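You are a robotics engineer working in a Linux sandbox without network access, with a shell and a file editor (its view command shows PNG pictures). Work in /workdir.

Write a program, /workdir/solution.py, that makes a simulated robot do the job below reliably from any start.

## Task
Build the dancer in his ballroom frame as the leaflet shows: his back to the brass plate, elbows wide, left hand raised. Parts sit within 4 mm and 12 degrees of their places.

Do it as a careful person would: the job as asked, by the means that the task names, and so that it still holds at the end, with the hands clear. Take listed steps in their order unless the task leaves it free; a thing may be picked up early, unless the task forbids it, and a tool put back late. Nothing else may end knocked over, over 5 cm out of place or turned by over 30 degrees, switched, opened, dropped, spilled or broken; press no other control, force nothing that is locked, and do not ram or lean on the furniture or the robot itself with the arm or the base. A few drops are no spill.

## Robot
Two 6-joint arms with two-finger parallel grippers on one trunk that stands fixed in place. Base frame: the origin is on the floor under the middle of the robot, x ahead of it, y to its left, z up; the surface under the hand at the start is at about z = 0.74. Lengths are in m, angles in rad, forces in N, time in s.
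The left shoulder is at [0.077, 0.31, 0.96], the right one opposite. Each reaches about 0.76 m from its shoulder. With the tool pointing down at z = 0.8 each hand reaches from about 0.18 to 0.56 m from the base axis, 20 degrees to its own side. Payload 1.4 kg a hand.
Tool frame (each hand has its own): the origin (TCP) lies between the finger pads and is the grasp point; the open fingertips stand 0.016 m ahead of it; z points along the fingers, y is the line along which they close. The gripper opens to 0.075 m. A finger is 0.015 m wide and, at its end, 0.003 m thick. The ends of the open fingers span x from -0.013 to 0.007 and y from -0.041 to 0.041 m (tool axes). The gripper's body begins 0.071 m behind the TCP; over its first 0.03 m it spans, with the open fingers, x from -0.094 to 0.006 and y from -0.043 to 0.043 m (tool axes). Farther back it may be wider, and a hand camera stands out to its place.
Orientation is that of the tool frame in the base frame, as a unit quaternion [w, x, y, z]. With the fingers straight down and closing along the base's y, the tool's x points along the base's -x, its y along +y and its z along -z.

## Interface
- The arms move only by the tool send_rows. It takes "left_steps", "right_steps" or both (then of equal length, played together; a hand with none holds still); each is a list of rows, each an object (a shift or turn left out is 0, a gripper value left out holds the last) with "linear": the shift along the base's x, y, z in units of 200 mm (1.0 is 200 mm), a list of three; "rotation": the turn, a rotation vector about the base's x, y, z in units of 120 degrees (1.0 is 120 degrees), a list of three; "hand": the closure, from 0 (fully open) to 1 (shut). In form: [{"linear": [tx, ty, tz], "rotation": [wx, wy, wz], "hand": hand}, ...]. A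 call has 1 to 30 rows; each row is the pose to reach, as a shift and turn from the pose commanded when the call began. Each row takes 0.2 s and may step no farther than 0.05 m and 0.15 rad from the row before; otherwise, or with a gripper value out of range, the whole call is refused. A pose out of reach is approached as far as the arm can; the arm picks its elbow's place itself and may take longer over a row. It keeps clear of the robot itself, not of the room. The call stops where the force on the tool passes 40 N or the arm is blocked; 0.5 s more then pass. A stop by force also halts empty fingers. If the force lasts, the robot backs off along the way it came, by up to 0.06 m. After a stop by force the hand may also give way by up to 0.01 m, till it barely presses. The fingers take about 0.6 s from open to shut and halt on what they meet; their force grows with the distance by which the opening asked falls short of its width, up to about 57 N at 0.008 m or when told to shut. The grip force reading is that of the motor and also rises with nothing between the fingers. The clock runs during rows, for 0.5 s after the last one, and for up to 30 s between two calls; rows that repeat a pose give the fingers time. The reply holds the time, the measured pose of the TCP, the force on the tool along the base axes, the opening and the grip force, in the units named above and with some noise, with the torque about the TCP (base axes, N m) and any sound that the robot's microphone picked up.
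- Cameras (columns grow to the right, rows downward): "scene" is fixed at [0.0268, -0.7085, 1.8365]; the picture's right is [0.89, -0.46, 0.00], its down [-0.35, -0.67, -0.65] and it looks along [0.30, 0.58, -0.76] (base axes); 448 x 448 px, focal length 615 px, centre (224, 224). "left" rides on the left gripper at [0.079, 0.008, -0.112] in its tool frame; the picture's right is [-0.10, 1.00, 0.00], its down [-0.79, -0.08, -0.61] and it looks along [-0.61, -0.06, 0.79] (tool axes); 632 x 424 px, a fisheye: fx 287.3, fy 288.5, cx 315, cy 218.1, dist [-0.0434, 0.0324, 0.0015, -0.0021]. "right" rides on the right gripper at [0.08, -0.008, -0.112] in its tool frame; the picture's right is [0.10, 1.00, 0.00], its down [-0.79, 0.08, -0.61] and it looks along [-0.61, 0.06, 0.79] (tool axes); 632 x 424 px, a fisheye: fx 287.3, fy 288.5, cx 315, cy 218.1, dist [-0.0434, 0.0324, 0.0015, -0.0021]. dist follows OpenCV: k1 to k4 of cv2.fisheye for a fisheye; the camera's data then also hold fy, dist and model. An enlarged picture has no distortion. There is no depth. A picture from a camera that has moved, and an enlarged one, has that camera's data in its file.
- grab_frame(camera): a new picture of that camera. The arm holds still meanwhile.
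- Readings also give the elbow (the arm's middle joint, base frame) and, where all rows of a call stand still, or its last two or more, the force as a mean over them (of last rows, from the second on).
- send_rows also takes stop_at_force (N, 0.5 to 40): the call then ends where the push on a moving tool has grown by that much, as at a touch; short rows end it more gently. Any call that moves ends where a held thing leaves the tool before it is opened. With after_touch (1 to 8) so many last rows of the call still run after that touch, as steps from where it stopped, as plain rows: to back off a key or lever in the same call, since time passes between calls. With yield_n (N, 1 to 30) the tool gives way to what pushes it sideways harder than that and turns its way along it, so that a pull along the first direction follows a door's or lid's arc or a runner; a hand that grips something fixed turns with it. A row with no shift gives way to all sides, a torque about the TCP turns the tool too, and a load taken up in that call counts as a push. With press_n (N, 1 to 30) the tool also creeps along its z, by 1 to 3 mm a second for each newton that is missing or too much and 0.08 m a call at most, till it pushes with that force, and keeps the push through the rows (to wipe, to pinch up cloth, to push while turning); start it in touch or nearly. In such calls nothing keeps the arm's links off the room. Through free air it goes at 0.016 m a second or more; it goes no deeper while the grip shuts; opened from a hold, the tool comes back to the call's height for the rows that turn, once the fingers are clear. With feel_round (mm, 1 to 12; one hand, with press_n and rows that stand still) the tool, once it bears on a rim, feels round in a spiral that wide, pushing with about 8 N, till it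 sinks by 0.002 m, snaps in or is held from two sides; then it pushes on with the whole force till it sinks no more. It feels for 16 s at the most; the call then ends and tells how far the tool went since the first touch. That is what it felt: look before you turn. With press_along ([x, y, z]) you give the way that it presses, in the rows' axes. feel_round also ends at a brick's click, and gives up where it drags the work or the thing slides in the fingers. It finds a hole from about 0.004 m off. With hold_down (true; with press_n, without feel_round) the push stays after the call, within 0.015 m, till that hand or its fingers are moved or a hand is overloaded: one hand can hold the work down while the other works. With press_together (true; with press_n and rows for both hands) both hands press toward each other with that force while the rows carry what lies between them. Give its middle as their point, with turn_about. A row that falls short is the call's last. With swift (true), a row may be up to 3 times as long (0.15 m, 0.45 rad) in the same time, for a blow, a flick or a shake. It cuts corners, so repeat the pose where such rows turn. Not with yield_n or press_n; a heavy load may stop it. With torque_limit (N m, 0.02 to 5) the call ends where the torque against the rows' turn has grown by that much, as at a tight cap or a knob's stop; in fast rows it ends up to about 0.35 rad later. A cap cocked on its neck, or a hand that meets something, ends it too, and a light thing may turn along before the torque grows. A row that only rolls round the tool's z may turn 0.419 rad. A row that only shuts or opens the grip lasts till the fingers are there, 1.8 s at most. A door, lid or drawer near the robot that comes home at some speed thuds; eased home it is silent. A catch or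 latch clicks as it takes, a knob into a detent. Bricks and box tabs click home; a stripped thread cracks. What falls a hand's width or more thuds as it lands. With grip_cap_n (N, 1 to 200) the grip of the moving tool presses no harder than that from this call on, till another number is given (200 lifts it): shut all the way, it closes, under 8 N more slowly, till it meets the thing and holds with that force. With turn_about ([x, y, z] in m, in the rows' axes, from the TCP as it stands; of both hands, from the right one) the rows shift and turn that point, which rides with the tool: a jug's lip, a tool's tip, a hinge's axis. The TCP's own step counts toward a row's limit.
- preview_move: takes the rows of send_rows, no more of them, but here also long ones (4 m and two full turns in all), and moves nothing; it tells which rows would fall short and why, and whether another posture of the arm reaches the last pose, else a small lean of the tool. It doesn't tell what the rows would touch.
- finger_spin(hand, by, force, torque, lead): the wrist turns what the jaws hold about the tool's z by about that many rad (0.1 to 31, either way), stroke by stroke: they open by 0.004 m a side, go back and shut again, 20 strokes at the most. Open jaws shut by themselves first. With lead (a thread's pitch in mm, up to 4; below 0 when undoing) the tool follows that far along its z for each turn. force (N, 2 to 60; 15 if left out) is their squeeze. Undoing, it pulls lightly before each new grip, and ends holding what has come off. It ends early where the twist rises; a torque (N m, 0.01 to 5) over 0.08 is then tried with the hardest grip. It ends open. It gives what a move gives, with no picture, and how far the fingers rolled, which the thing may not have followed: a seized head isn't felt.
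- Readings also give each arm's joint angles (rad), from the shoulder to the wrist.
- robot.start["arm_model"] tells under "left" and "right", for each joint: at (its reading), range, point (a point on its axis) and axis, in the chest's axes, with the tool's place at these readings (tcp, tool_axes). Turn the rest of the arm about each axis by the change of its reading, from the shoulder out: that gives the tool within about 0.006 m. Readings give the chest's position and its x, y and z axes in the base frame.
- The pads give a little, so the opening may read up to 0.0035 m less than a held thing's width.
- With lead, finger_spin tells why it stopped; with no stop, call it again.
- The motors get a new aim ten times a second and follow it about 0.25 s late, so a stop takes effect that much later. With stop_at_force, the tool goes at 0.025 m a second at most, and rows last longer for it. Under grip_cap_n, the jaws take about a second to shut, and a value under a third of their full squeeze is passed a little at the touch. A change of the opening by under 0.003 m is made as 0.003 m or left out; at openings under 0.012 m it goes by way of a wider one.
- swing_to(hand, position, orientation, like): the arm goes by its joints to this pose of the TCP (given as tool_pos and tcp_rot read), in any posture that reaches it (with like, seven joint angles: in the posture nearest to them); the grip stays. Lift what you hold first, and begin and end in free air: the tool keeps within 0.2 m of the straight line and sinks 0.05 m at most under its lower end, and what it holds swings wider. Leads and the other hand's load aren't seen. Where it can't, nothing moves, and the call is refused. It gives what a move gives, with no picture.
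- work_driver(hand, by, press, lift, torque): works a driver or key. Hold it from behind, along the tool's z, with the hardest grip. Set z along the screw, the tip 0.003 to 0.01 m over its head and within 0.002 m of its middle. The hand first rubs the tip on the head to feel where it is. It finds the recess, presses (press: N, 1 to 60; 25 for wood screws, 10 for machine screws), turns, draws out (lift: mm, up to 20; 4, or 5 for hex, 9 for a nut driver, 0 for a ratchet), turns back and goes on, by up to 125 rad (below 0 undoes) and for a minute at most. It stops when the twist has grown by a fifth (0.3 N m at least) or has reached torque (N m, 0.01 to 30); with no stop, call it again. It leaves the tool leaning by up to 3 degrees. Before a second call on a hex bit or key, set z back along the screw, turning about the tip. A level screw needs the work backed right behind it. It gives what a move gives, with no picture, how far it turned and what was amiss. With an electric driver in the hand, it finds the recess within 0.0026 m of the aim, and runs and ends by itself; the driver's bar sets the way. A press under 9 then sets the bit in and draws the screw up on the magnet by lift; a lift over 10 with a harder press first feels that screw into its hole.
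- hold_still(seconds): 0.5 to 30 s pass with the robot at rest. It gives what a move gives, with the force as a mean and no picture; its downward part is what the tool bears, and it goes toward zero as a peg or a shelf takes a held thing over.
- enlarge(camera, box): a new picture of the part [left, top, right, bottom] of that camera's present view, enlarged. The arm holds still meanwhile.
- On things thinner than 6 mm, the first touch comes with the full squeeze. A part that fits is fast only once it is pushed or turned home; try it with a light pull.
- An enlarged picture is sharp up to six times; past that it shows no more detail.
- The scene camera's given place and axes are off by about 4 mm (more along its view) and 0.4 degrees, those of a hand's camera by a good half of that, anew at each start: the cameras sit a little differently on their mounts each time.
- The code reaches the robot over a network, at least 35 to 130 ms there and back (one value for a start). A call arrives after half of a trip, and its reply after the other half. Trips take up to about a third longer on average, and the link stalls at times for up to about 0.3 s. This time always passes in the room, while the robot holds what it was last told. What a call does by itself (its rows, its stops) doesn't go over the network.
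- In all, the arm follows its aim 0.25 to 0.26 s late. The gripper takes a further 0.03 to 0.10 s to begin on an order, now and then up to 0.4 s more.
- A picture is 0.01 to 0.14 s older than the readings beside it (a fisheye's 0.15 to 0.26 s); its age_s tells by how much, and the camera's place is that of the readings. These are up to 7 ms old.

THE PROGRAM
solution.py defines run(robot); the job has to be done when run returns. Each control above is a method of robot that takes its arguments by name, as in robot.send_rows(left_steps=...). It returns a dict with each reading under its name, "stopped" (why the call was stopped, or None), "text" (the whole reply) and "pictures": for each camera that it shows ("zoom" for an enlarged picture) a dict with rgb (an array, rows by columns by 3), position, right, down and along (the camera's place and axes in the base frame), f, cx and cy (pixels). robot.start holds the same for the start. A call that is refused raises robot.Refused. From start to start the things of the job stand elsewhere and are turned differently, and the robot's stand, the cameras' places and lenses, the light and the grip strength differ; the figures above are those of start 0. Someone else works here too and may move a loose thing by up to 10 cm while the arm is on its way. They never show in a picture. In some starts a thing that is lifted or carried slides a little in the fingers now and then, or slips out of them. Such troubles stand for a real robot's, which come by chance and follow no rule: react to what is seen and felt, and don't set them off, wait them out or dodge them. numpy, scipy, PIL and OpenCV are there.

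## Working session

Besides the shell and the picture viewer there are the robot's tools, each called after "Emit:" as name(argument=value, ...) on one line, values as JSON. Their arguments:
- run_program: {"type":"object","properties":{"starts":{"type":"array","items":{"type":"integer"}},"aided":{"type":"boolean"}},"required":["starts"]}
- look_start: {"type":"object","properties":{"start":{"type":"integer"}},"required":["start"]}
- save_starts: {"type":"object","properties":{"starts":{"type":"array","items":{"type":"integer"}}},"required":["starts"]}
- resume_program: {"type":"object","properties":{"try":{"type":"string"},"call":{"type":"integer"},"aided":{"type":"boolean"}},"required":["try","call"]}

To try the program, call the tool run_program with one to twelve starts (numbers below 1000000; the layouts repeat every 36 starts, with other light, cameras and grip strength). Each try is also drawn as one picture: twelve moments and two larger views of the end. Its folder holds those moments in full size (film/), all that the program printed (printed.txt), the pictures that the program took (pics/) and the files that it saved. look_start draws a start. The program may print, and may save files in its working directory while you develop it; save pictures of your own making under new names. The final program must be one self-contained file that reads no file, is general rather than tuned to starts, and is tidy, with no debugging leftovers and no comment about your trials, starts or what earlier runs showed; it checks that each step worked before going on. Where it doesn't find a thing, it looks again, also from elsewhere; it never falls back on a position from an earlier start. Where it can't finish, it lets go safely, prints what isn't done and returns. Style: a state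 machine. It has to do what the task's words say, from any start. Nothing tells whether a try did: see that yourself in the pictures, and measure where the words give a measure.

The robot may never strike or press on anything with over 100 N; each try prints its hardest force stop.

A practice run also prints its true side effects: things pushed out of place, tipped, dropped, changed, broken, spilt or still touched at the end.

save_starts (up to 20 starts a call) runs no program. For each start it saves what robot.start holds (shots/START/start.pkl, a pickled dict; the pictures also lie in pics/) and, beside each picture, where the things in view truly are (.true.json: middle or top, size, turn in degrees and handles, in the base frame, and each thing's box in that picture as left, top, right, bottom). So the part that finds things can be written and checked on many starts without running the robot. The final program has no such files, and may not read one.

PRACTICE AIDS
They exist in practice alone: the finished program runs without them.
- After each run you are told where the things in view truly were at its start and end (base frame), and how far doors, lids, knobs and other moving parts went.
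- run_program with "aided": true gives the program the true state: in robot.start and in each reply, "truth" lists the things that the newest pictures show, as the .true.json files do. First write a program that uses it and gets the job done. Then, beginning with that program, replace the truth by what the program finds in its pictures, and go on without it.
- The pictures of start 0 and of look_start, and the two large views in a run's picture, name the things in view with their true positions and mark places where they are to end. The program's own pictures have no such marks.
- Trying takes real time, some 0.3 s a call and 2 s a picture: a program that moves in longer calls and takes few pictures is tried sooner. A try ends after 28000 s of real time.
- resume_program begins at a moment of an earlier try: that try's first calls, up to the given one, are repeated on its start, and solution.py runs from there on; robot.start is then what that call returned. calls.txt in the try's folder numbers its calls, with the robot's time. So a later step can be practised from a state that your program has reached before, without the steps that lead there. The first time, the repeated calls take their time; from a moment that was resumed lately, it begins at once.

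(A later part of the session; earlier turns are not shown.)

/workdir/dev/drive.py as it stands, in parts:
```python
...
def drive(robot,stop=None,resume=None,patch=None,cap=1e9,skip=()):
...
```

```bash
cd /workdir/dev; cat drive.py sm.py build.py; cat ../solution.py
```

```text
"""dev driver: logs states, checkpoints each step, draws fits"""
import os,sys,glob,json,traceback,time,pickle
from l_job import *
import dbg,viz
np.set_printoptions(precision=1,suppress=True,linewidth=200)
def mend(J):
    r=J.room;r.arms[0].other,r.arms[1].other=r.arms[::-1]
    for o,k,v in [(r,'lost',[]),(J.finder,'plinth_lost',False),(J,'at_peg',False),(J,'reviewed',False),(J,'reviews',0),(J,'searches',0),(J,'looks',0),(J,'tamps',0)]+[]:
        if not hasattr(o,k): setattr(o,k,v)
    pass
    if J.step: J.step=next(s for s in STEPS if s.name==J.step.name)
def number(): return int(os.getcwd().split('start')[-1])
def drive(robot,stop=None,resume=None,patch=None,cap=1e9,skip=()):
    sys.stdout=open('log.txt','w',1);os.makedirs('ck',exist_ok=True);os.makedirs('v',exist_ok=True)
    pickle.dump(dict(robot.start),open('start.pkl','wb'));robot=dbg.Spy(robot)
    STEPS[:]=[s for s in STEPS if not any(k in s.name for k in skip)]
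    if resume:
        path,n=resume;J,name=dbg.load(path,robot);robot.n=n;mend(J)
    else: J=Job(robot);name='survey'
    if patch: patch(J)
    obs=Room.observe
    def observe(room,pictures,things,*a,**k):
        v=obs(room,pictures,things,*a,**k)
        if any(p.fisheye is None for p in pictures) and any(t.kind not in('finger',) for t in things):
            ims=[viz.draw(p,th,bl,count=150) for p,th,bl in room.views(pictures,things)]
            h=max(i.shape[0] for i in ims);im=np.hstack([np.pad(i,((0,h-i.shape[0]),(0,0),(0,0))) for i in ims])
            cv2.imwrite(f'v/{robot.n:04d}.jpg',im[...,::-1],[1,85])
        return v
    Room.observe=observe
    state=getattr(J,name)
    while state:
        name=state.__name__
        p=J.plan
        print(robot.stamp(),name.upper(),J.step.name if J.step else '',f'{p.arm.side} {p.way} c{p.cost:.1f} w{p.width*1000:.0f} rel{p.release*1000:.0f}' if p and name in('approach','carry','put_down','offer') else '')
        if name in('choose','decide','carry','recover','align','approach','verify','seek','review'): 
            dbg.dump((J,name),f'ck/{robot.n:04d}_{name}.pkl')
        if stop and stop(J,name): break
        if time.time()-robot.t0>cap and name in('choose','decide','recover','seek'): break
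        try: state=J.advance(state)
        except Exception: traceback.print_exc(file=sys.stdout);break
    print(robot.stamp(),'END')
"""compact summary of runs: sm.py 029 [start]"""
import sys,glob,re
for d in sorted(glob.glob('/workdir/runs/%s_start%s'%(sys.argv[1],sys.argv[2] if len(sys.argv)>2 else '*'))):
    print('==',d.split('/')[-1]);cur=None;line='';feel=0;t0=0
    def flush():
        if cur: print(f'  {cur:17s}{line}')
    for l in open(d+'/log.txt'):
        m=re.match(r'\[(\d+) t=(\d+) real=(\d+) cpu=(\d+) mem=(\d+)\] (\w+) ?(.*)',l)
        if m:
            st=m[6];name=re.split(r' (left|right) (seat|table|air)',m[7])[0].strip()
            if feel: line+=f'f{feel} ';feel=0
            if st=='END': line+=f' END real={m[3]} cpu={m[4]} mem={m[5]}'
            elif name!=cur and st not in('CHOOSE','SURVEY') : flush();cur=name;line=f'@{m[1]:>4}/{m[3]:>4}s '
            p=re.search(r' (left|right) (seat|table|air) c([\d.]+) w(\d+) rel(\d+)',m[7])
            if st=='APPROACH': line+=f'{p[1][0].upper()}{p[2][0]}{float(p[3]):.0f} '
            elif st=='CARRY': line+=f'>C{float(p[3]):.0f}r{p[5]} '
            elif st in('PUT_DOWN','OFFER','RECOVER','SEEK','TAMP','REVIEW','SET_ASIDE','FINISH'): line+=st.lower()+f'@{m[1]} '
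        elif l.startswith('   feel'): feel+=1
        elif l.startswith('   pressed'): line+='p'
        elif l.startswith('   seated'):
            v=[float(x) for x in re.findall(r'-?\d+\.\d*',l)];line+=f' OK(dz{v[2]:.1f} z{v[8]:.1f} yaw{v[5]/17.45:.0f})'
        elif l.startswith('   !!'): line+='{'+l.strip()[3:70]+'} '
        elif not l.startswith('   '): line+='«'+l.strip().split(': ')[-1][:70]+'» '
    flush()
"""concatenates the modules into /workdir/final.py"""
import re,glob,ast,sys
HEAD='''"""Builds the dancer on his plinth, part by part, in the order of the leaflet.

The shapes of the parts are fitted to the pictures of both hand cameras. One Kalman filter keeps the poses of all
things together with the errors of both arms, so that one hand can watch while the other works. For each part a
planner finds a grip that reaches from where it lies to its peg, if need be by way of the table or the other hand.
The class Job, at the end, is the state machine that runs it all.
"""
import os

os.environ['OMP_NUM_THREADS'] = os.environ['OPENBLAS_NUM_THREADS'] = '1'    # the matrices are too small for threads

'''
parts=[]
for f in sorted(glob.glob('/workdir/dev/[a-l]_*.py')):
    lines=[l for l in open(f).read().split('\n') if not l.endswith('#DBG') and not re.match(r'from [a-l]_\w+ import \*|import time$',l)]
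    parts.append('\n'.join(lines).strip('\n'))
text=HEAD+'\n\n\n'.join(parts)+'\n\n\ndef run(robot):\n    Job(robot).run()\n'
open('/workdir/final.py','w').write(text)
tree=ast.parse(text)
defs=[n.name for n in ast.walk(tree) if isinstance(n,(ast.FunctionDef,ast.ClassDef))]+[t.id for n in tree.body if isinstance(n,ast.Assign) for x in n.targets for t in ast.walk(x) if isinstance(t,ast.Name)]
print('unused:',[d for d in set(defs) if not d.startswith('__') and len(re.findall(r'\b'+d+r'\b',text))<=defs.count(d)])
top=[n.name for n in tree.body if isinstance(n,(ast.FunctionDef,ast.ClassDef))];print('twice:',[d for d in set(top) if top.count(d)>1])
print(len(text.split('\n')),'lines; longest',sorted(map(len,text.split('\n')))[-5:],'DBG' in text,'time.' in text)
import os
os.environ['OMP_NUM_THREADS']=os.environ['OPENBLAS_NUM_THREADS']='1'
import sys;sys.path.insert(0,'/workdir/dev')
import drive
def run(robot):
    drive.drive(robot,cap=700,skip=('shoe','shin','thigh'),resume=('/workdir/runs/030_start2/ck/0539_verify.pkl',539),stop=lambda J,name:J.setbacks>2 or 'right scapula' in J.built)
```

```bash
cd /workdir/dev; cat j_find.py; cat t5.py
```

```text
from i_match import *


# ---------------------------------------------------------------- finding the things of the job

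KIT = ['shoe', 'shoe', 'shin', 'shin', 'thigh', 'thigh', 'pelvis', 'waist ring', 'waist ring', 'chest', 'left scapula',
       'right scapula', 'upper arm', 'upper arm', 'raised forearm', 'level forearm', 'raised hand', 'level hand', 'neck ring', 'head']
KIT_AREA, WHOLE_AREA = np.array([(-0.17, -0.47), (0.23, 0.47)]), np.array([(-0.17, -0.58), (0.34, 0.58)])    # table axes
# Where things that haven't been found yet may be: parts, the plinth and the leaflet.
UNKNOWN = [Shape(block(GREY, (-220, 300), (-520, 520), (100, 110))), Shape(block(GREY, (-200, 200), (-200, 200), (110, 170))),
           Shape(Piece([ring([(140, 0), (300, 0), (450, 265), (290, 265)], y, axis=1) for y in (-520, -10)], PAPER))]


ROUND = ('shin', 'thigh', 'neck ring')    # only the hole tells how these are turned


def variants(kind):
    """Moves, in a part's own axes, after which it looks much the same."""
    shape = SHAPES[kind]
    yaws = (0,) if kind in ROUND + ('pelvis', 'waist ring', 'left scapula', 'right scapula') else (0, np.pi)
    flips = (0,) if kind in ('pelvis', 'waist ring', 'left scapula', 'right scapula', 'chest', 'raised hand') else (0, np.pi)
    return [pose(about(2, yaw) @ about(0, flip), shape.middle) @ pose(position=-shape.middle) for flip in flips for yaw in yaws]


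def keyed(kind, T, pictures):
    """The pose of a part, turned about its hole as the pictures show that hole where its outline tells little."""
    for _ in range(2 if kind in ROUND + ('head', 'raised forearm', 'raised hand') else 0):
        yaw = hole_turn(SHAPES[kind], T, pictures)
        if yaw is not None and (kind in ROUND or abs(yaw) < 20 * DEG):
            T = T @ pose(about(2, yaw))
    return T


class Finder:
    """Finds the table, the plinth, the leaflet and the parts."""

    def __init__(self, room):
        self.room, self.plinth_lost = room, True
        self.greys = {arm: [] for arm in room.arms}

    def explain(self, pictures, without=()):
        """Masks what is known already."""
        room, space = self.room, self.room.space()
        for picture in pictures:
            things = [(t.shape, t.pose) for t in room.things
                      if t.kind != 'mat' and t not in without and picture.may_show(t.shape, t.pose)]
            points = picture.explain(things, TABLE_HEIGHT + MAT_HEIGHT / 2)
            local = apply(inverse(room.table.T), points)[..., :2]
            on_table = ((local > TABLE_LOW + 0.01) & (local < TABLE_HIGH - 0.01)).all(-1)
            margin = 4 if picture.fisheye is None else 1
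            picture.bare = ndimage.binary_erosion(picture.open, iterations=margin, border_value=1) \
                & on_table & (np.abs(space.off_mats(points)) > 8 * MM)

    def best_of(self, kind, shape, pictures, poses, reach):
        """Fits a large thing from several rough poses; gives the best fit's support and pose."""
        blockers = [(t.shape, t.chain) for t in self.room.things if t.kind not in ('mat', kind)]
        found = []
        for T in poses:
            node = Node(T, [0.02, 0.02, 0.002, 0.004, 0.004, 0.15])
            fit = Fit([(picture, [(shape, [node])], blockers) for picture in pictures if picture.may_show(shape, T)], ladder(reach))
            share, count = fit.support()
            found.append((share * min(count / 100, 1), flat(node.T)))
            fit.undo()
        return max(found, key=lambda item: item[0])

    def find_table(self, pictures):
        """Places the table by its green mats; tells whether they were there."""
        room = self.room
        poses = flat_poses(pose(position=TABLE_HEIGHT * EZ), np.arange(0.22, 0.6, 0.008), np.arange(-0.06, 0.32, 0.008))
        points = np.concatenate([apply(mat.T, MAT.skin(0.02)[0][::3]) for mat in room.mats])
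        for picture in pictures:
            picture.explain([(BEAM, np.eye(4))], TABLE_HEIGHT)
        room.table.T = poses[scan(pictures, poses, points, GREEN, np.ones(len(points))).argmax()]
        return min([self.anchor(arm, picture) for arm, picture in zip(room.arms, pictures)]) > 0.3

    def green_shift(self, picture):
        """The level move that takes the mats to where a picture shows their green."""
        rims = [ring(np.concatenate([np.linspace(a, b, 9, endpoint=False) for a, b in zip(corners, np.roll(corners, 1, 0))]), MAT_HEIGHT)
                for corners in (square(*MAT_HALF + more) for more in np.array([-40, -20, -6, 6, 20]) * MM)]
        points = np.concatenate([apply(mat.pose, np.concatenate(rims)) for mat in self.room.mats])
        foot, steps = flat(picture.pose), np.arange(-10, 11) * 7 * MM
        moves = flat_poses(foot, steps, steps, np.arange(-3, 4) * 0.035) @ inverse(foot)
        shift, angle = gap(moves @ foot, foot)
        self.explain([picture])
        scores = scan([picture], moves, points, GREEN, np.tile(np.repeat([1, 1, 1, -1, -1], len(rims[0])), 2))
        seen = picture.open_at(picture.project(apply(moves, points))).sum(1)
        return moves[(scores / (seen + 40) - 0.3 * shift - 0.1 * angle).argmax()]

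    def anchor(self, arm, picture):
        """Fits the mats, and with them the hand, to a whole picture; gives their support. Where they fit badly,
        the hand is doubted, and a fit that begins from where their green shows is tried too."""
        room, doubt = self.room, np.diag(Hand.SPREAD ** 2) / 8

        def support(nudges=()):
            fit = room.belief.propose(room.views([picture], room.mats), 0.015, nudges=nudges)
            share, count = fit.support()
            fit.undo()
            return share * min(count / 80, 1)

        plain, nudges = support(), []
        if plain < 0.65:
            nudges = [(arm.hand, inverse(self.green_shift(picture)) @ arm.tool)]
            room.belief.loosen(arm.hand, doubt)
            print('   anchor',arm.side,'%.2f %.2f'%(plain,support(nudges)),(nudges[0][1]-arm.tool)[:2,3]*1000) #DBG
            if support(nudges) < max(plain + 0.1, 0.45):
                room.belief.loosen(arm.hand, -doubt)
                nudges = []
        verdict = room.observe([picture], room.mats + room.stands, 0.015, nudges=nudges)
        return max(verdict[mat] or 0 for mat in room.mats)

    def learn_grey(self, arm, picture):
        """Learns the table's colour in the arm's camera from a whole picture."""
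        self.explain([picture])
        points = flat_poses(self.room.table.T, np.arange(-0.18, 0.18, 0.01), np.arange(-0.55, 0.55, 0.01))[:, :3, 3]
        pixels = picture.project(points[self.room.space().off_mats(points) > 0.015])
        pixels = pixels[picture.open_at(pixels)]
        if len(pixels) > 50:
            self.greys[arm].append(picture.sample(pixels[None], 1)[0] + arm.grey)
            arm.grey[:] = np.median(np.concatenate(self.greys[arm]), 0)

    def find_plinth(self, pictures):
        """The plinth's pose, from its brown top and its brass plate, or None."""
        self.explain(pictures, [self.room.plinth])
        x, y = grid(np.linspace(-96, 96, 13), np.linspace(-78, 78, 11))
        plate = np.linspace(-45, 45, 8)
        points = np.stack([np.append(x, plate), np.append(y, 0 * plate - 49), np.full(len(x) + 8, 16)], 1) * MM
        inside = (np.abs(x) < 70) & (np.abs(y) < 55)
        outside = (np.abs(x) > 90) | (np.abs(y) > 70)
        paints, weights = np.repeat([BROWN, BRASS], [len(x), 8]), np.append(inside - 0.7 * outside, np.full(8, 4))
        poses = flat_poses(self.room.table.T, np.arange(-0.17, 0.2, 0.015), np.arange(-0.17, 0.18, 0.015))
        core = np.linalg.norm(points[:, :2], axis=1) < 0.06
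        start = poses[scan(pictures, poses, points[core], BROWN, np.ones(core.sum())).argmax()]
        near = np.arange(-0.04, 0.041, 0.01)
        poses = flat_poses(start, near, near, np.arange(40) * 9 * DEG)
        share, T = self.best_of('plinth', PLINTH, pictures, poses[np.argsort(-scan(pictures, poses, points, paints, weights))[:3]], 0.015)
        plate_seen = scan(pictures, T[None], points[-8:], BRASS, np.ones(8))[0]
        return T if share > 0.4 and plate_seen > 1 else None

    def find_leaflet(self, pictures):
        """The leaflet's pose, from the white rim of its board, or None."""
        self.explain(pictures, [self.room.leaflet])
        up, across = np.linspace(8, 290, 12), np.linspace(-200, 200, 16)
        rims = [(np.concatenate([up, up, 0 * across + inset]), np.concatenate([0 * up + 212 - inset, 0 * up - 212 + inset, across]))
                for inset in (8, -12)]
        along, y = np.concatenate(rims, 1)
        points = np.stack([along * 0.5, y, along * 0.866], 1) * MM
        poses = flat_poses(self.room.table.T, np.arange(0.14, 0.35, 0.01), np.arange(-0.34, -0.18, 0.01), np.arange(-18, 19, 3) * DEG)
        scores = scan(pictures, poses, points, PAPER, np.repeat([1, -0.6], len(y) // 2))
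        share, T = self.best_of('leaflet', LEAFLET, pictures, poses[np.argsort(-scores)[:4]], 0.02)
        return T if share > 0.35 else None

    def sweep(self, arm, low, high, sides=3):
        """Enlarged and whole pictures that show the table between two corners (table axes) from several sides."""
        room = self.room
        cells = flat_poses(room.table.T, *[np.arange(a, b + 0.01, 0.04) for a, b in zip(low, high)])[:, :3, 3] + 0.02 * EZ
        cells = cells[cells[:, 0] > 0.172]
        near = np.linalg.norm(cells[:, None] - cells, axis=-1) < 0.1
        need, seen, pictures = np.full(len(cells), sides), [np.zeros_like(cells)], []
        for _ in range(5 * sides):
            for thing in filter(None, [room.basket, room.leaflet, room.plinth]):
                need[thing.shape.depth(apply(inverse(thing.pose), cells - 0.018 * EZ)) < 5 * MM] = 0
            wants = near @ need.clip(0) ** 2 * (need > 0)
            if not wants.any() or (pictures and wants.max() < 3):
                break
            k = wants.argmax()
            wanted, before = near[k] & (need > 0), need.copy()
            earlier = np.array(seen)[:, k]
            if room.visit(arm, cells[wanted], 0.34, lambda ways: 3 * (0.85 - ways[:, 2]).clip(0) + crowding(ways, earlier, 0.5)):
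                pictures.append(self.take_stock(arm, pictures))
                frame = pictures[-1]
                rays = frame.pose[:3, 3] - cells
                ways = unit(rays)
                good = frame.open_at(frame.project(cells)) & (ways[:, 2] > 0.6) & (np.linalg.norm(rays, axis=1) < 0.55) \
                    & (ways @ frame.pose[:3, 2] < -0.72) & (np.sum(np.array(seen) * ways, -1).max(0) < np.cos(0.25))
                while (counts := (near & good & (need > 0)).sum(1) * (1 + 0.5 * wanted)).max() > 3:
                    group = near[counts.argmax()] & good & (need > 0)
                    pictures.append(room.keep(room.snap(arm, (cells[group].min(0) + cells[group].max(0)) / 2, 0.24), arm))
                    shown = good & pictures[-1].contains(pictures[-1].project(cells), 40)
                    seen.append(ways * shown[:, None])
                    need, good = need - shown, good & ~shown & ~group
            if (need == before)[wanted].mean() > 0.5:
                need -= wanted & (need == before)
        return pictures

    def shows_plinth(self, picture):
        """Whether the plinth's place is in plain view."""
        room = self.room
        points = apply(room.plinth.pose, ring(np.transpose(grid(*np.linspace(-PLINTH_HALF, PLINTH_HALF, 6).T)), PLINTH_HEIGHT + 1 * MM))
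        covers = [(thing.shape, thing.pose) for thing in room.parts]
        shown = picture.contains(picture.project(points), 10) & ~picture.hidden(points, covers)
        return shown.mean() > 0.55 and unit(picture.pose[:3, 3] - points.mean(0))[2] > 0.4

    def look_at_plinth(self, arm):
        corners = apply(self.room.plinth.pose, ring(square(*PLINTH_HALF), PLINTH_HEIGHT + 1 * MM))
        if self.room.visit(arm, corners, 0.3, lambda ways: 3 * np.abs(ways[:, 2] - 0.7)):
            self.take_stock(arm, [])

    def take_stock(self, arm, earlier):
        """Takes a whole picture, which also tells of the hand, the plinth and the leaflet."""
        room = self.room
        picture = room.snap(arm)
        self.learn_grey(arm, picture)
        self.anchor(arm, picture)
        room.observe([picture], arm.fingers, 3 * MM)
        seen = room.plinth is not None and (room.track(room.plinth, [picture]) if self.shows_plinth(picture) else None)
        if seen is False or (seen is None and self.plinth_lost):
            T = self.find_plinth([picture])
            room.plinth = room.replace(room.plinth, 'plinth', PLINTH, T)
            seen = T is not None and room.track(room.plinth, [picture])
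        self.plinth_lost = self.plinth_lost if seen is None else not seen
        frames = [p for p in earlier if p.fisheye is not None][-2:] + [picture]
        if room.leaflet is None or room.track(room.leaflet, [picture]) is False:
            room.leaflet = room.replace(room.leaflet, 'leaflet', LEAFLET, self.find_leaflet(frames))
        self.explain([picture])
        return room.keep(picture, arm)

    def survey(self):
        """Finds the table and all that is on it."""
        room = self.room
        pictures = [arm.frame() for arm in room.arms]
        for arm, picture in zip(room.arms, pictures):
            room.observe([picture], arm.fingers, 3 * MM)
        if not self.find_table(pictures):
            self.look_for_table()
        self.comb(*KIT_AREA)

    def look_for_table(self):
        room = self.room
        for attempt in range(3):
            for arm in room.arms:
                arm.follow([REST[arm.side] * [1 - 0.6 * attempt, 1, 1, 1.2, 1, 1]])
            if self.find_table([room.snap(arm) for arm in room.arms]):
                return
        raise Setback('the table is not to be seen')

    @property
    def missing(self):
        """The kinds of the parts whose places aren't known."""
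        kinds = list(KIT)
        for part in self.room.parts:
            kinds.remove(part.kind)
        return kinds

    def comb(self, low, high):
        """Looks over the table between two corners (table axes), checks the parts known there, and finds missing ones."""
        room, pictures = self.room, []
        low, high = np.clip([low, high], *WHOLE_AREA)
        unknown = UNKNOWN[:1] + UNKNOWN[1:2] * self.plinth_lost + UNKNOWN[2:] * (room.leaflet is None)
        if room.plinth:
            room.dismiss(room.arms[0])
            room.dismiss(room.arms[1])
        try:
            room.unknown = [Thing('unknown', shape, np.eye(4), room.table) for shape in unknown]
            for arm, (a, b) in zip(room.arms, ((max(low[1], 0.03), high[1]), (low[1], min(high[1], -0.03)))):
                if a < b:
                    room.park(arm.other)
                    pictures += self.sweep(arm, (low[0], a), (high[0], b))
        finally:
            room.unknown = []
        if pictures:
            self.check(pictures)
            self.search(pictures, self.missing, low - (0.015, 0.05), high + 0.05)

    def check(self, pictures):
        """Forgets the loose parts that the pictures don't show in their places."""
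        room = self.room
        for part in room.loose:
            if any(picture.may_show(part.shape, part.pose) for picture in pictures):
                self.explain(pictures, [part])
                chosen = self.clearest(pictures, part.middle * [1, 1, 0] + (TABLE_HEIGHT + MAT_HEIGHT) * EZ, part.shape.radius)
                if len(chosen) > 2 and self.match(part, part.pose, chosen, 0.8).share < 0.5:
                    print('   gone',part.kind,part.middle*1000) #DBG
                    room.remove(part)

    def match(self, part, T, pictures, play, space=None):
        """A known part fitted to pictures from a pose."""
        blockers = [(t.shape, t.chain) for t in self.room.things if t.kind != 'mat' and t is not part]
        return Match(part.shape, T, pictures, blockers, space, play)

    def spots(self, pictures, kinds, low, high, attempt):
        """For each kind, the places between two corners (table axes) where such a part is likeliest."""
        room, cell = self.room, 3 * MM
        axes = [np.arange(a, b, cell) for a, b in zip(low, high)]
        ground = flat_poses(room.table.T, *axes)[:, :3, 3]
        ground[:, 2] = room.space().ground(ground, 0)
        levels = np.array([6, 16, 32, 55]) * MM
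        volume = evidence(pictures, (ground + levels[:, None, None] * EZ).reshape(-1, 3)).reshape(4, len(axes[0]), len(axes[1]), -1)
        behind = apply(inverse(room.leaflet.pose), ground) if room.leaflet else -ground
        volume[:, ((ground[:, 0] < 0.16) | ((behind[:, 0] > 0) & (np.abs(behind[:, 1]) < 0.21))).reshape(volume.shape[1:3])] = 0
        found = {}
        for kind in dict.fromkeys(kinds):
            shape = SHAPES[kind]
            own = np.isin(PART_PAINTS, [piece.colour for piece in shape.pieces if piece.radius > 0.3 * shape.radius])
            layers = volume[..., own].sum(-1)
            plan = ndimage.gaussian_filter(layers[:2].sum(0) + 0.7 * layers[2:].sum(0), shape.radius / 4 / cell)
            peaks = np.flatnonzero((plan == ndimage.maximum_filter(plan, int(shape.radius / cell / 2) * 2 + 1)) & (plan > 0.12))
            rivals = sum(SHAPES[other].pieces[0].colour == shape.pieces[0].colour for other in kinds)
            found[kind] = ground[peaks[np.argsort(-plan.ravel()[peaks])[:rivals + 3 + 2 * attempt]]]
        return found

    def clearest(self, pictures, spot, radius, count=4):
        """The pictures that show a place best, from differing sides."""
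        points = spot + np.concatenate([ring(oval(radius, radius, count=8), z) for z in (0.004, radius)]) * [0.7, 0.7, 1]
        ways = unit(np.array([picture.pose[:3, 3] for picture in pictures]) - spot)
        worth = np.array([picture.open_at(picture.project(points)).mean() ** 2
                          * min(picture.scale(apply(inverse(picture.pose), spot)) / 2000, 1) for picture in pictures])
        chosen = []
        while len(chosen) < count and worth.max() > 0.08:
            k = worth.argmax()
            chosen.append(pictures[k])
            worth *= (np.arccos((ways @ ways[k]).clip(-1, 1)) / 0.3).clip(0.1, 1)
            worth[k] = 0
        return chosen

    def search(self, pictures, kinds, low, high):
        """Looks for parts of these kinds between two corners; adds those that it finds to the room."""
        room, kinds = self.room, list(kinds)
        for attempt in range(4 if kinds else 0):
            self.explain(pictures, [room.plinth] if attempt > 1 else [])
            space = room.space()
            blockers = [(t.shape, t.chain) for t in room.things if t.kind != 'mat']
            matches = []
            for kind, spots in self.spots(pictures, kinds, low, high, attempt).items():
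                shape, rough = SHAPES[kind], []
                for spot in spots:
                    chosen = self.clearest(pictures, spot, shape.radius)
                    lifts = np.arange(0, 9 if attempt < 2 else 50, 4) * MM
                    rough += [(*guess, chosen) for guess in guesses(shape, chosen, spot, space, lifts, 4)] if chosen else []
                rough.sort(key=lambda guess: -guess[0])
                matches += [(kind, Match(shape, T, chosen, blockers, space)) for _, T, chosen in rough[:(6 + 3 * attempt) * kinds.count(kind)]]
            new = []
            for kind, match in sorted(matches, key=lambda item: -item[1].score):
                least = 0.64 - 0.035 * attempt - 0.07 * (kind == 'head')
                if kind in kinds and match.share > least and match.score > 0 and not any(overlap(match.shape, match.T, t) for t in new):
                    match = self.polish(kind, match, space)
                    new.append(room.add(kind, match.shape, keyed(kind, match.T, match.pictures), PLAY))
                    print('   found',kind,'attempt',attempt,'share %.2f'%match.share,new[-1].middle*1000) #DBG
                    kinds.remove(kind)
            room.parts += new
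            if not kinds:
                break

    def examine(self, part, pictures, moves):
        """Settles the pose of a part from pictures of this moment; False if it isn't there.
        moves: other poses to try, in its own axes."""
        if not pictures:
            return False
        room, holder = self.room, self.room.holder(part)
        fingers = [finger for arm in room.arms for finger in arm.fingers]
        self.explain(pictures, [part])
        room.observe(pictures, fingers, 3 * MM)
        space = None if holder else room.space(without=[part])
        matches = [self.match(part, part.pose, pictures, 0.25, space)]
        matches += [self.match(part, part.pose @ move, pictures, 0.8, space) for move in moves]
        pivot = holder.tool if holder else pose(about(0, np.pi / 2), part.middle)
        spread = np.array([3 * MM, 0, 3 * MM, 0.15, 0.3, 0.15] if holder else [4 * MM, 0, 4 * MM, 0.05, 0.3, 0.05])
        for width in (0.7, 1, 1.6)[:0 if part.carrier is room.plinth else 3 if holder else 2]:
            if max(match.share for match in matches) < 0.65 - 0.05 * (width > 0.7):
                matches += [self.match(part, pivot @ untwist(slide) @ inverse(pivot) @ part.pose, pictures, 1.0, space)
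                            for slide in room.random.normal(size=(12, 6)) * spread * width]
        best = max(matches, key=lambda match: match.score + 0.04 * abs(match.score) * matches[:2].count(match) * (1 + (match is matches[0])))
        print('   examine',len(pictures),part.kind,' '.join(f'{m.share:.2f}/{m.score:.0f}' for m in matches[:6]),len(matches),f'best {best.share:.2f}','moved',twist(inverse(part.pose)@best.T)*1000) #DBG
        if best.share < 0.45:
            return False
        room.assume(part, best.T if part.carrier is room.plinth else keyed(part.kind, best.T, pictures), part.carrier)
        return (room.observe(pictures, [part] + fingers, 2.5 * MM)[part] or 0) > 0.4

    def polish(self, kind, match, space):
        """Tries the poses that look much like a match."""
        tried = [Match(match.shape, match.T @ move, match.pictures, match.blockers, space, 0.6) for move in variants(kind)]
        return max(tried + [match], key=lambda m: m.score)


def crowding(ways, earlier, width):
    """A cost for directions of view that lie near earlier ones."""
    return 2 * (1 - np.arccos((ways @ np.reshape(earlier, (-1, 3)).T).clip(-1, 1)) / width).clip(0).sum(1)


def overlap(shape, T, thing):
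    """Whether a shape in a pose takes up the room of a thing."""
    points = apply(inverse(thing.pose) @ T, shape.skin(shape.radius / 8)[0])
    back = apply(inverse(T) @ thing.pose, thing.shape.skin(thing.shape.radius / 8)[0])
    return max((thing.shape.distance(points) < 1 * MM).mean(), (shape.distance(back) < 1 * MM).mean()) > 0.08
import os,glob,sys,time
os.environ['OMP_NUM_THREADS']=os.environ['OPENBLAS_NUM_THREADS']='1'
from l_job import *
import dbg
np.set_printoptions(precision=2,suppress=True,linewidth=200)
def lean(T): return np.degrees(np.arccos(-T[2,2]))
def setq(arm,q): arm.hand.q=q;arm.hand.T=arm.hand.true(q)
def room(S):
    for r in sorted(glob.glob(f'/workdir/runs/0[3-9]*_start{S}/ck')+glob.glob(f'/workdir/runs/029_start{S}/ck'),reverse=True):
        f=sorted(glob.glob(r+'/*choose.pkl'))
        if f and '030_start12' not in r:
            J=dbg.load(f[0])[0]
            if not J.built: return J.room
    for p in (f'015_start{S}/room.pkl',):
        if os.path.exists('/workdir/runs/'+p): return dbg.load('/workdir/runs/'+p).room
def simulate(R,only=None,noise=1,seed=0):
    P=Planner(R);built={'plinth':R.plinth};loose=list(R.parts);n=0;T0=time.time();rng=np.random.default_rng(seed)
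    R.arms[0].other,R.arms[1].other=R.arms[::-1]
    for step in STEPS:
        o='';t=time.time();part=None;avoid=[];bad=False
        for a in R.arms: setq(a,REST[a.side]);a.held=None
        if not [p for p in loose if p.kind==step.kind]: print('  MISSING',step.name);R.parts.append(R.add(step.kind,SHAPES[step.kind],built[step.bearer].pose@step.seat,PLAY));built[step.name]=R.parts[-1];continue
        for hop in range(14 if not only or any(k in step.name for k in only) else 0):
            plans=[P.plan(p,step,built[step.bearer],avoid) for p in ([part] if part else loose) if p.kind==step.kind];plans=[p for p in plans if p]
            if not plans:
                o+=' NONE '+str([(p.middle,p.pose[2,:3]) for p in ([part] if part else loose) if p.kind==step.kind]);bad=True;break
            pl=min(plans,key=lambda p:p.cost);part=pl.part;arm=pl.arm
            if arm.held is not part:
                n+=1;o+=f' [{arm.side[0]} {pl.way[0]}{pl.cost:.1f} w{pl.width*1000:.0f} l{lean(part.pose@pl.hold):.0f}';avoid.append((arm,pl.hold))
                T=part.pose if arm.other.held else shifted(part.pose,LIFT*EZ)
                setq(arm,arm.hand.joints(T@pl.hold));setq(arm.other,REST[arm.other.side]);arm.opening=pl.width-.001;arm.held=part;arm.other.held=None
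                part.put(T@pl.hold@untwist(rng.normal(size=6)*noise*[.001,0,.001,.015,.03,.015])@inverse(pl.hold),arm.hand)
            elif pl.way=='table':
                part.put(pl.goal,R.table);o+=f'>table{pl.cost:.1f} up{pl.goal[2,:3].round(1)}]';arm.held=None;setq(arm,REST[arm.side])
            elif pl.way=='air':
                setq(arm,arm.hand.joints(pl.goal@pl.hold));avoid.append((arm,pl.hold));o+=f'>air{pl.cost:.1f}]'
            else: o+=f'>seat{pl.cost:.1f} l{lean(built[step.bearer].pose@pl.goal@pl.hold):.0f} r{pl.release*1000:.0f}]';break
        else:
            if o: o+=' LOOP';bad=True
        part=part or [p for p in loose if p.kind==step.kind][0]
        part.put(built[step.bearer].pose@step.seat,R.plinth);built[step.name]=part;loose.remove(part)
        if bad or o.count(' [')>2 or (only and o) or time.time()-t>40: print(f'  {step.name:17s}{time.time()-t:3.0f}s',o,flush=True)
    print('  transfers',n,'time %.0f'%(time.time()-T0),flush=True)
if __name__=='__main__':
    only=[a for a in sys.argv[1:] if not a.isdigit()]
    for S in [int(a) for a in sys.argv[1:] if a.isdigit()]:
        R=room(S)
        if R is None: print('no room',S);continue
        print('start',S,R.plinth.pose[:2,3],'yaw %.0f'%np.degrees(twist(R.plinth.pose)[5]));simulate(R,only)
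```

```bash
sleep 420; cat /tmp/a.txt; echo ------; cat /tmp/b.txt
```

```text
start 16 [0.45 0.18] yaw -90
  left scapula       5s  [l a15.4 w4 l16>air14.1] [r a10.1 w19 l68>air7.5] [l s5.3 w36 l89>seat2.3 l46 r8]
  transfers 25 time 53
start 4 [0.49 0.17] yaw -151
  left shin         59s  [l s0.2 w21 l45>seat0.1 l46 r2]
  left scapula      17s  [l a10.5 w19 l46>air10.8] [r t8.8 w36 l57>table5.6 up[ 0.7 -0.1  0.7]] [l s1.6 w36 l4>seat0.5 l44 r8]
  raised hand        9s  [l a14.0 w11 l15>air13.3] [r a9.0 w14 l66>air6.1] [l s3.9 w11 l97>seat0.7 l73 r2]
  transfers 28 time 129
start 8 [0.36 0.22] yaw -5
  transfers 25 time 72
start 3 [0.34 0.18] yaw -12
  transfers 25 time 99
start 0 [0.38 0.17] yaw -106
  transfers 24 time 53
------
start 5 [0.37 0.18] yaw 84
  transfers 24 time 99
start 9 [0.41 0.08] yaw 152
  transfers 28 time 91
start 7 [0.46 0.08] yaw -81
  level forearm     31s  [r a10.2 w19 l16>air9.6] [l t7.5 w18 l52>table5.4 up[ 0. -1.  0.]] [r s1.4 w18 l30>seat0.1 l89 r2]
  transfers 26 time 110
start 10 [0.36 0.07] yaw 47
  transfers 25 time 72
start 14 [0.47 0.13] yaw 2
  right scapula      6s  [r t9.4 w19 l30>air11.1] [l t9.3 w4 l38>table5.8 up[-0.7 -0.1  0.7]] [l s1.8 w36 l4>seat0.7 l45 r15]
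  transfers 28 time 72
```

```bash
pkill -f t5.py; cd /workdir; cat > solution.py <<'EOF'
import os
os.environ['OMP_NUM_THREADS']=os.environ['OPENBLAS_NUM_THREADS']='1'
import sys;sys.path.insert(0,'/workdir/dev')
import drive
def run(robot):
    drive.drive(robot,cap=6600)
EOF
free -m
```

```text
               total        used        free      shared  buff/cache   available
Mem:            3984         365        3472          13         397        3619
Swap:              0           0           0
```

Emit:
run_program(starts=[0,1,2,3,4,5,6,7])

```text
start 0: the program ran to its end; ended at 264 s after 184 calls; force stops 0; side effects: none; picture: runs/032_start0/film.png
truly, at the start (base frame, m): figure plinth middle [0.384, 0.175, 0.822], turned -106.0 degrees; toy shoe middle [0.278, 0.451, 0.753], turned -116.0 degrees; toy shoe middle [0.339, 0.007, 0.755], turned -5.0 degrees; pelvis block middle [0.54, 0.38, 0.785], turned -90.0 degrees; chest block middle [0.54, -0.025, 0.795], turned -90.0 degrees; waist ring middle [0.368, 0.556, 0.751], turned 71.0 degrees; waist ring middle [0.277, -0.161, 0.751], turned -46.0 degrees; left scapula middle [0.44, 0.348, 0.754], turned -11.0 degrees; right scapula middle [0.457, -0.018, 0.775], turned -90.0 degrees; upper arm middle [0.388, 0.392, 0.757], turned 90.0 degrees; upper arm middle [0.388, -0.027, 0.757], turned -90.0 degrees; raised forearm middle [0.459, 0.464, 0.777], turned -169.0 degrees; level forearm middle [0.352, -0.214, 0.749], turned -6.0 degrees; raised hand middle [0.459, 0.541, 0.766], turned 88.0 degrees; level hand middle [0.422, -0.187, 0.758], turned 45.0 degrees; neck ring middle [0.377, 0.463, 0.753], turned -58.0 degrees
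truly, at the end (base frame, m): figure plinth middle [0.384, 0.175, 0.822], turned -106.0 degrees; toy shoe middle [0.394, 0.19, 0.765], turned -106.0 degrees; toy shoe middle [0.339, 0.007, 0.755], turned -5.0 degrees; pelvis block middle [0.54, 0.38, 0.785], turned -90.0 degrees; chest block middle [0.54, -0.025, 0.795], turned -90.0 degrees; waist ring middle [0.368, 0.556, 0.751], turned 71.0 degrees; waist ring middle [0.277, -0.161, 0.751], turned -46.0 degrees; left scapula middle [0.44, 0.348, 0.754], turned -11.0 degrees; right scapula middle [0.457, -0.018, 0.775], turned -90.0 degrees; upper arm middle [0.388, 0.392, 0.757], turned 90.0 degrees; upper arm middle [0.388, -0.027, 0.757], turned -90.0 degrees; raised forearm middle [0.459, 0.464, 0.777], turned -169.0 degrees; level forearm middle [0.352, -0.214, 0.749], turned -6.0 degrees; raised hand middle [0.459, 0.541, 0.766], turned 88.0 degrees; level hand middle [0.422, -0.187, 0.758], turned 45.0 degrees; neck ring middle [0.377, 0.463, 0.753], turned -58.0 degrees

start 1: the program ran to its end; ended at 276 s after 206 calls; force stops 0; side effects: none; picture: runs/032_start1/film.png
truly, at the start (base frame, m): figure plinth middle [0.325, 0.101, 0.822], turned -121.0 degrees; toy shoe middle [0.221, 0.32, 0.755], turned -90.0 degrees; toy shoe middle [0.208, -0.049, 0.755], turned -91.0 degrees; pelvis block middle [0.422, 0.29, 0.785], turned 79.0 degrees; chest block middle [0.528, -0.086, 0.764], turned -107.0 degrees; waist ring middle [0.214, 0.399, 0.753], turned 127.0 degrees; waist ring middle [0.205, -0.118, 0.753], turned -91.0 degrees; left scapula middle [0.296, 0.364, 0.754], turned -44.0 degrees; right scapula middle [0.343, -0.064, 0.775], turned -91.0 degrees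; upper arm middle [0.328, 0.264, 0.749], turned 176.0 degrees; upper arm middle [0.274, -0.072, 0.757], turned -91.0 degrees; raised forearm middle [0.32, 0.532, 0.769], turned 171.0 degrees; level forearm middle [0.241, -0.269, 0.749], turned 104.0 degrees; raised hand middle [0.422, 0.363, 0.766], turned -17.0 degrees; level hand middle [0.369, -0.231, 0.758], turned 74.0 degrees; neck ring middle [0.287, 0.488, 0.753], turned -32.0 degrees
truly, at the end (base frame, m): figure plinth middle [0.325, 0.101, 0.822], turned -121.0 degrees; toy shoe middle [0.221, 0.32, 0.755], turned -90.0 degrees; toy shoe middle [0.338, 0.113, 0.765], turned -120.0 degrees; pelvis block middle [0.422, 0.29, 0.785], turned 79.0 degrees; chest block middle [0.528, -0.086, 0.764], turned -107.0 degrees; waist ring middle [0.214, 0.399, 0.753], turned 127.0 degrees; waist ring middle [0.205, -0.118, 0.753], turned -91.0 degrees; left scapula middle [0.296, 0.364, 0.754], turned -44.0 degrees; right scapula middle [0.343, -0.064, 0.775], turned -91.0 degrees; upper arm middle [0.328, 0.264, 0.749], turned 176.0 degrees; upper arm middle [0.274, -0.072, 0.757], turned -91.0 degrees; raised forearm middle [0.32, 0.532, 0.769], turned 171.0 degrees; level forearm middle [0.241, -0.269, 0.749], turned 104.0 degrees; raised hand middle [0.422, 0.363, 0.766], turned -17.0 degrees; level hand middle [0.369, -0.231, 0.758], turned 74.0 degrees; neck ring middle [0.287, 0.488, 0.753], turned -32.0 degrees

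start 2: the program ran to its end; ended at 437 s after 367 calls; force stops 0; side effects: none; picture: runs/032_start2/film.png
truly, at the start (base frame, m): figure plinth middle [0.409, 0.163, 0.822], turned -91.0 degrees; toy shoe middle [0.278, 0.34, 0.752], turned -20.0 degrees; toy shoe middle [0.322, 0.012, 0.755], turned 178.0 degrees; pelvis block middle [0.53, 0.365, 0.785], turned 162.0 degrees; chest block middle [0.558, -0.025, 0.795], turned 99.0 degrees; waist ring middle [0.32, 0.44, 0.753], turned -90.0 degrees; waist ring middle [0.269, -0.147, 0.75], turned -48.0 degrees; left scapula middle [0.423, 0.383, 0.754], turned -93.0 degrees; right scapula middle [0.504, 0.037, 0.759], turned 65.0 degrees; upper arm middle [0.428, 0.314, 0.749], turned -167.0 degrees; upper arm middle [0.388, -0.027, 0.757], turned -90.0 degrees; raised forearm middle [0.397, 0.574, 0.769], turned 14.0 degrees; level forearm middle [0.474, -0.213, 0.749], turned -107.0 degrees; raised hand middle [0.505, 0.43, 0.766], turned 167.0 degrees; level hand middle [0.373, -0.209, 0.751], turned -99.0 degrees; neck ring middle [0.344, 0.593, 0.745], turned -69.0 degrees
truly, at the end (base frame, m): figure plinth middle [0.409, 0.163, 0.822], turned -91.0 degrees; toy shoe middle [0.278, 0.34, 0.752], turned -20.0 degrees; toy shoe middle [0.415, 0.179, 0.765], turned -91.0 degrees; pelvis block middle [0.53, 0.365, 0.785], turned 162.0 degrees; chest block middle [0.558, -0.025, 0.795], turned 99.0 degrees; waist ring middle [0.32, 0.44, 0.753], turned -90.0 degrees; waist ring middle [0.269, -0.147, 0.75], turned -48.0 degrees; left scapula middle [0.423, 0.383, 0.754], turned -93.0 degrees; right scapula middle [0.504, 0.037, 0.759], turned 65.0 degrees; upper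 arm middle [0.428, 0.314, 0.749], turned -167.0 degrees; upper arm middle [0.388, -0.027, 0.757], turned -90.0 degrees; raised forearm middle [0.397, 0.574, 0.769], turned 14.0 degrees; level forearm middle [0.474, -0.213, 0.749], turned -107.0 degrees; raised hand middle [0.505, 0.43, 0.766], turned 167.0 degrees; level hand middle [0.373, -0.209, 0.751], turned -99.0 degrees; neck ring middle [0.344, 0.593, 0.745], turned -69.0 degrees

start 3: the program ran to its end; ended at 269 s after 202 calls; force stops 0; side effects: none; picture: runs/032_start3/film.png
truly, at the start (base frame, m): figure plinth middle [0.338, 0.177, 0.822], turned -12.0 degrees; toy shoe middle [0.204, 0.344, 0.755], turned 73.0 degrees; toy shoe middle [0.197, 0.005, 0.755], turned -115.0 degrees; pelvis block middle [0.492, 0.381, 0.782], turned -143.0 degrees; chest block middle [0.44, -0.01, 0.795], turned -88.0 degrees; waist ring middle [0.222, 0.439, 0.753], turned -90.0 degrees; waist ring middle [0.223, -0.069, 0.753], turned -88.0 degrees; left scapula middle [0.23, 0.246, 0.746], turned 163.0 degrees; right scapula middle [0.357, -0.006, 0.775], turned -88.0 degrees; upper arm middle [0.29, 0.391, 0.757], turned 90.0 degrees; upper arm middle [0.288, -0.019, 0.757], turned -88.0 degrees; raised forearm middle [0.351, 0.534, 0.777], turned 176.0 degrees; level forearm middle [0.326, -0.208, 0.749], turned -136.0 degrees; raised hand middle [0.383, 0.582, 0.758], turned 29.0 degrees; level hand middle [0.177, -0.121, 0.747], turned -97.0 degrees; neck ring middle [0.21, 0.586, 0.745], turned -58.0 degrees
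truly, at the end (base frame, m): figure plinth middle [0.338, 0.177, 0.822], turned -12.0 degrees; toy shoe middle [0.323, 0.186, 0.773], turned -12.0 degrees; toy shoe middle [0.197, 0.005, 0.755], turned -115.0 degrees; pelvis block middle [0.492, 0.381, 0.782], turned -143.0 degrees; chest block middle [0.44, -0.01, 0.795], turned -88.0 degrees; waist ring middle [0.222, 0.439, 0.753], turned -90.0 degrees; waist ring middle [0.223, -0.069, 0.753], turned -88.0 degrees; left scapula middle [0.23, 0.246, 0.746], turned 163.0 degrees; right scapula middle [0.357, -0.006, 0.775], turned -88.0 degrees; upper arm middle [0.29, 0.391, 0.757], turned 90.0 degrees; upper arm middle [0.288, -0.019, 0.757], turned -88.0 degrees; raised forearm middle [0.351, 0.534, 0.777], turned 176.0 degrees; level forearm middle [0.326, -0.208, 0.749], turned -136.0 degrees; raised hand middle [0.383, 0.582, 0.758], turned 29.0 degrees; level hand middle [0.177, -0.121, 0.747], turned -97.0 degrees; neck ring middle [0.21, 0.586, 0.745], turned -58.0 degrees

start 4: the program ran to its end; ended at 310 s after 219 calls; force stops 0; side effects: none; picture: runs/032_start4/film.png
truly, at the start (base frame, m): figure plinth middle [0.487, 0.175, 0.822], turned -151.0 degrees; toy shoe middle [0.62, 0.455, 0.755], turned -124.0 degrees; toy shoe middle [0.351, 0.014, 0.755], turned 157.0 degrees; pelvis block middle [0.576, 0.362, 0.785], turned 105.0 degrees; chest block middle [0.59, -0.025, 0.795], turned -90.0 degrees; waist ring middle [0.405, 0.588, 0.745], turned 40.0 degrees; waist ring middle [0.347, -0.061, 0.753], turned -33.0 degrees; left scapula middle [0.506, 0.376, 0.775], turned -90.0 degrees; right scapula middle [0.53, 0.033, 0.753], turned -51.0 degrees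; upper arm middle [0.427, 0.35, 0.757], turned -80.0 degrees; upper arm middle [0.416, 0.0, 0.757], turned -70.0 degrees; raised forearm middle [0.418, 0.459, 0.777], turned 9.0 degrees; level forearm middle [0.508, -0.071, 0.757], turned 12.0 degrees; raised hand middle [0.508, 0.442, 0.766], turned 17.0 degrees; level hand middle [0.314, -0.211, 0.751], turned 0.0 degrees; neck ring middle [0.46, 0.456, 0.753], turned -85.0 degrees
truly, at the end (base frame, m): figure plinth middle [0.435, 0.146, 0.822], turned -150.0 degrees; toy shoe middle [0.62, 0.455, 0.755], turned -124.0 degrees; toy shoe middle [0.452, 0.15, 0.765], turned -150.0 degrees; pelvis block middle [0.576, 0.362, 0.785], turned 105.0 degrees; chest block middle [0.59, -0.025, 0.795], turned -90.0 degrees; waist ring middle [0.405, 0.588, 0.745], turned 40.0 degrees; waist ring middle [0.347, -0.061, 0.753], turned -33.0 degrees; left scapula middle [0.506, 0.376, 0.775], turned -90.0 degrees; right scapula middle [0.53, 0.033, 0.753], turned -51.0 degrees; upper arm middle [0.427, 0.35, 0.757], turned -80.0 degrees; upper arm middle [0.416, 0.0, 0.757], turned -70.0 degrees; raised forearm middle [0.418, 0.459, 0.777], turned 9.0 degrees; level forearm middle [0.508, -0.071, 0.757], turned 12.0 degrees; raised hand middle [0.508, 0.442, 0.766], turned 17.0 degrees; level hand middle [0.314, -0.211, 0.751], turned 0.0 degrees; neck ring middle [0.46, 0.456, 0.753], turned -85.0 degrees

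start 5: the program ran to its end; ended at 293 s after 192 calls; force stops 0; side effects: fig plinth is still touched; picture: runs/032_start5/film.png
truly, at the start (base frame, m): figure plinth middle [0.37, 0.184, 0.822], turned 84.0 degrees; toy shoe middle [0.312, 0.332, 0.754], turned 52.0 degrees; toy shoe middle [0.321, -0.005, 0.755], turned -90.0 degrees; pelvis block middle [0.54, 0.38, 0.785], turned -90.0 degrees; chest block middle [0.529, -0.013, 0.795], turned -112.0 degrees; waist ring middle [0.32, 0.458, 0.753], turned -118.0 degrees; waist ring middle [0.28, -0.058, 0.752], turned -111.0 degrees; left scapula middle [0.456, 0.378, 0.775], turned -90.0 degrees; right scapula middle [0.457, -0.017, 0.775], turned -90.0 degrees; upper arm middle [0.388, 0.393, 0.757], turned 90.0 degrees; upper arm middle [0.388, -0.027, 0.757], turned -90.0 degrees; raised forearm middle [0.317, 0.587, 0.769], turned 103.0 degrees; level forearm middle [0.398, -0.186, 0.757], turned -97.0 degrees; raised hand middle [0.388, 0.57, 0.758], turned -60.0 degrees; level hand middle [0.32, -0.155, 0.766], turned 0.0 degrees; neck ring middle [0.426, 0.435, 0.753], turned -10.0 degrees
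truly, at the end (base frame, m): figure plinth middle [0.37, 0.184, 0.822], turned 84.0 degrees; toy shoe middle [0.363, 0.168, 0.765], turned 85.0 degrees; toy shoe middle [0.321, -0.005, 0.755], turned -90.0 degrees; pelvis block middle [0.54, 0.38, 0.785], turned -90.0 degrees; chest block middle [0.529, -0.013, 0.795], turned -112.0 degrees; waist ring middle [0.32, 0.458, 0.753], turned -118.0 degrees; waist ring middle [0.28, -0.058, 0.752], turned -111.0 degrees; left scapula middle [0.456, 0.378, 0.775], turned -90.0 degrees; right scapula middle [0.457, -0.017, 0.775], turned -90.0 degrees; upper arm middle [0.388, 0.393, 0.757], turned 90.0 degrees; upper arm middle [0.388, -0.027, 0.757], turned -90.0 degrees; raised forearm middle [0.317, 0.587, 0.769], turned 103.0 degrees; level forearm middle [0.398, -0.186, 0.757], turned -97.0 degrees; raised hand middle [0.388, 0.57, 0.758], turned -60.0 degrees; level hand middle [0.32, -0.155, 0.766], turned 0.0 degrees; neck ring middle [0.426, 0.435, 0.753], turned -10.0 degrees

start 6: the program ran to its end; ended at 274 s after 203 calls; force stops 0; side effects: none; picture: runs/032_start6/film.png
truly, at the start (base frame, m): figure plinth middle [0.276, 0.115, 0.822], turned -20.0 degrees; toy shoe middle [0.221, 0.32, 0.755], turned -90.0 degrees; toy shoe middle [0.226, -0.029, 0.755], turned 71.0 degrees; pelvis block middle [0.467, 0.408, 0.785], turned 114.0 degrees; chest block middle [0.422, -0.055, 0.795], turned -67.0 degrees; waist ring middle [0.278, 0.492, 0.753], turned -8.0 degrees; waist ring middle [0.432, -0.266, 0.745], turned -179.0 degrees; left scapula middle [0.357, 0.328, 0.775], turned -90.0 degrees; right scapula middle [0.357, -0.068, 0.775], turned -90.0 degrees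; upper arm middle [0.274, 0.248, 0.749], turned -52.0 degrees; upper arm middle [0.301, -0.08, 0.757], turned -111.0 degrees; raised forearm middle [0.216, 0.544, 0.769], turned 7.0 degrees; level forearm middle [0.313, -0.268, 0.749], turned -166.0 degrees; raised hand middle [0.289, 0.375, 0.766], turned 106.0 degrees; level hand middle [0.231, -0.188, 0.762], turned -70.0 degrees; neck ring middle [0.367, 0.394, 0.753], turned -48.0 degrees
truly, at the end (base frame, m): figure plinth middle [0.276, 0.115, 0.822], turned -20.0 degrees; toy shoe middle [0.262, 0.126, 0.765], turned -19.0 degrees; toy shoe middle [0.226, -0.029, 0.755], turned 71.0 degrees; pelvis block middle [0.467, 0.408, 0.785], turned 114.0 degrees; chest block middle [0.422, -0.055, 0.795], turned -67.0 degrees; waist ring middle [0.278, 0.492, 0.753], turned -8.0 degrees; waist ring middle [0.432, -0.266, 0.745], turned -179.0 degrees; left scapula middle [0.357, 0.328, 0.775], turned -90.0 degrees; right scapula middle [0.357, -0.068, 0.775], turned -90.0 degrees; upper arm middle [0.274, 0.248, 0.749], turned -52.0 degrees; upper arm middle [0.301, -0.08, 0.757], turned -111.0 degrees; raised forearm middle [0.216, 0.544, 0.769], turned 7.0 degrees; level forearm middle [0.313, -0.268, 0.749], turned -166.0 degrees; raised hand middle [0.289, 0.375, 0.766], turned 106.0 degrees; level hand middle [0.231, -0.188, 0.762], turned -70.0 degrees; neck ring middle [0.367, 0.394, 0.753], turned -48.0 degrees

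start 7: the program ran to its end; ended at 240 s after 178 calls; force stops 0; side effects: none; picture: runs/032_start7/film.png
truly, at the start (base frame, m): figure plinth middle [0.464, 0.082, 0.822], turned -81.0 degrees; toy shoe middle [0.323, 0.273, 0.755], turned -90.0 degrees; toy shoe middle [0.321, -0.105, 0.755], turned -90.0 degrees; pelvis block middle [0.538, 0.271, 0.785], turned 53.0 degrees; chest block middle [0.54, -0.125, 0.795], turned -90.0 degrees; waist ring middle [0.3, 0.423, 0.753], turned 26.0 degrees; waist ring middle [0.29, -0.315, 0.745], turned -178.0 degrees; left scapula middle [0.459, 0.282, 0.775], turned -90.0 degrees; right scapula middle [0.457, -0.118, 0.775], turned -90.0 degrees; upper arm middle [0.389, 0.213, 0.749], turned 164.0 degrees; upper arm middle [0.393, -0.068, 0.755], turned 51.0 degrees; raised forearm middle [0.428, 0.417, 0.777], turned 28.0 degrees; level forearm middle [0.522, -0.229, 0.757], turned -68.0 degrees; raised hand middle [0.517, 0.48, 0.758], turned 44.0 degrees; level hand middle [0.429, -0.24, 0.759], turned 94.0 degrees; neck ring middle [0.388, 0.455, 0.75], turned 104.0 degrees
truly, at the end (base frame, m): figure plinth middle [0.464, 0.082, 0.822], turned -81.0 degrees; toy shoe middle [0.323, 0.273, 0.755], turned -90.0 degrees; toy shoe middle [0.309, 0.026, 0.747], turned 58.0 degrees; pelvis block middle [0.538, 0.271, 0.785], turned 53.0 degrees; chest block middle [0.54, -0.125, 0.795], turned -90.0 degrees; waist ring middle [0.3, 0.423, 0.753], turned 26.0 degrees; waist ring middle [0.29, -0.315, 0.745], turned -178.0 degrees; left scapula middle [0.459, 0.282, 0.775], turned -90.0 degrees; right scapula middle [0.457, -0.118, 0.775], turned -90.0 degrees; upper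 arm middle [0.389, 0.213, 0.749], turned 164.0 degrees; upper arm middle [0.393, -0.068, 0.755], turned 51.0 degrees; raised forearm middle [0.428, 0.417, 0.777], turned 28.0 degrees; level forearm middle [0.522, -0.229, 0.757], turned -67.0 degrees; raised hand middle [0.517, 0.48, 0.758], turned 44.0 degrees; level hand middle [0.429, -0.24, 0.759], turned 94.0 degrees; neck ring middle [0.388, 0.455, 0.75], turned 104.0 degrees
```

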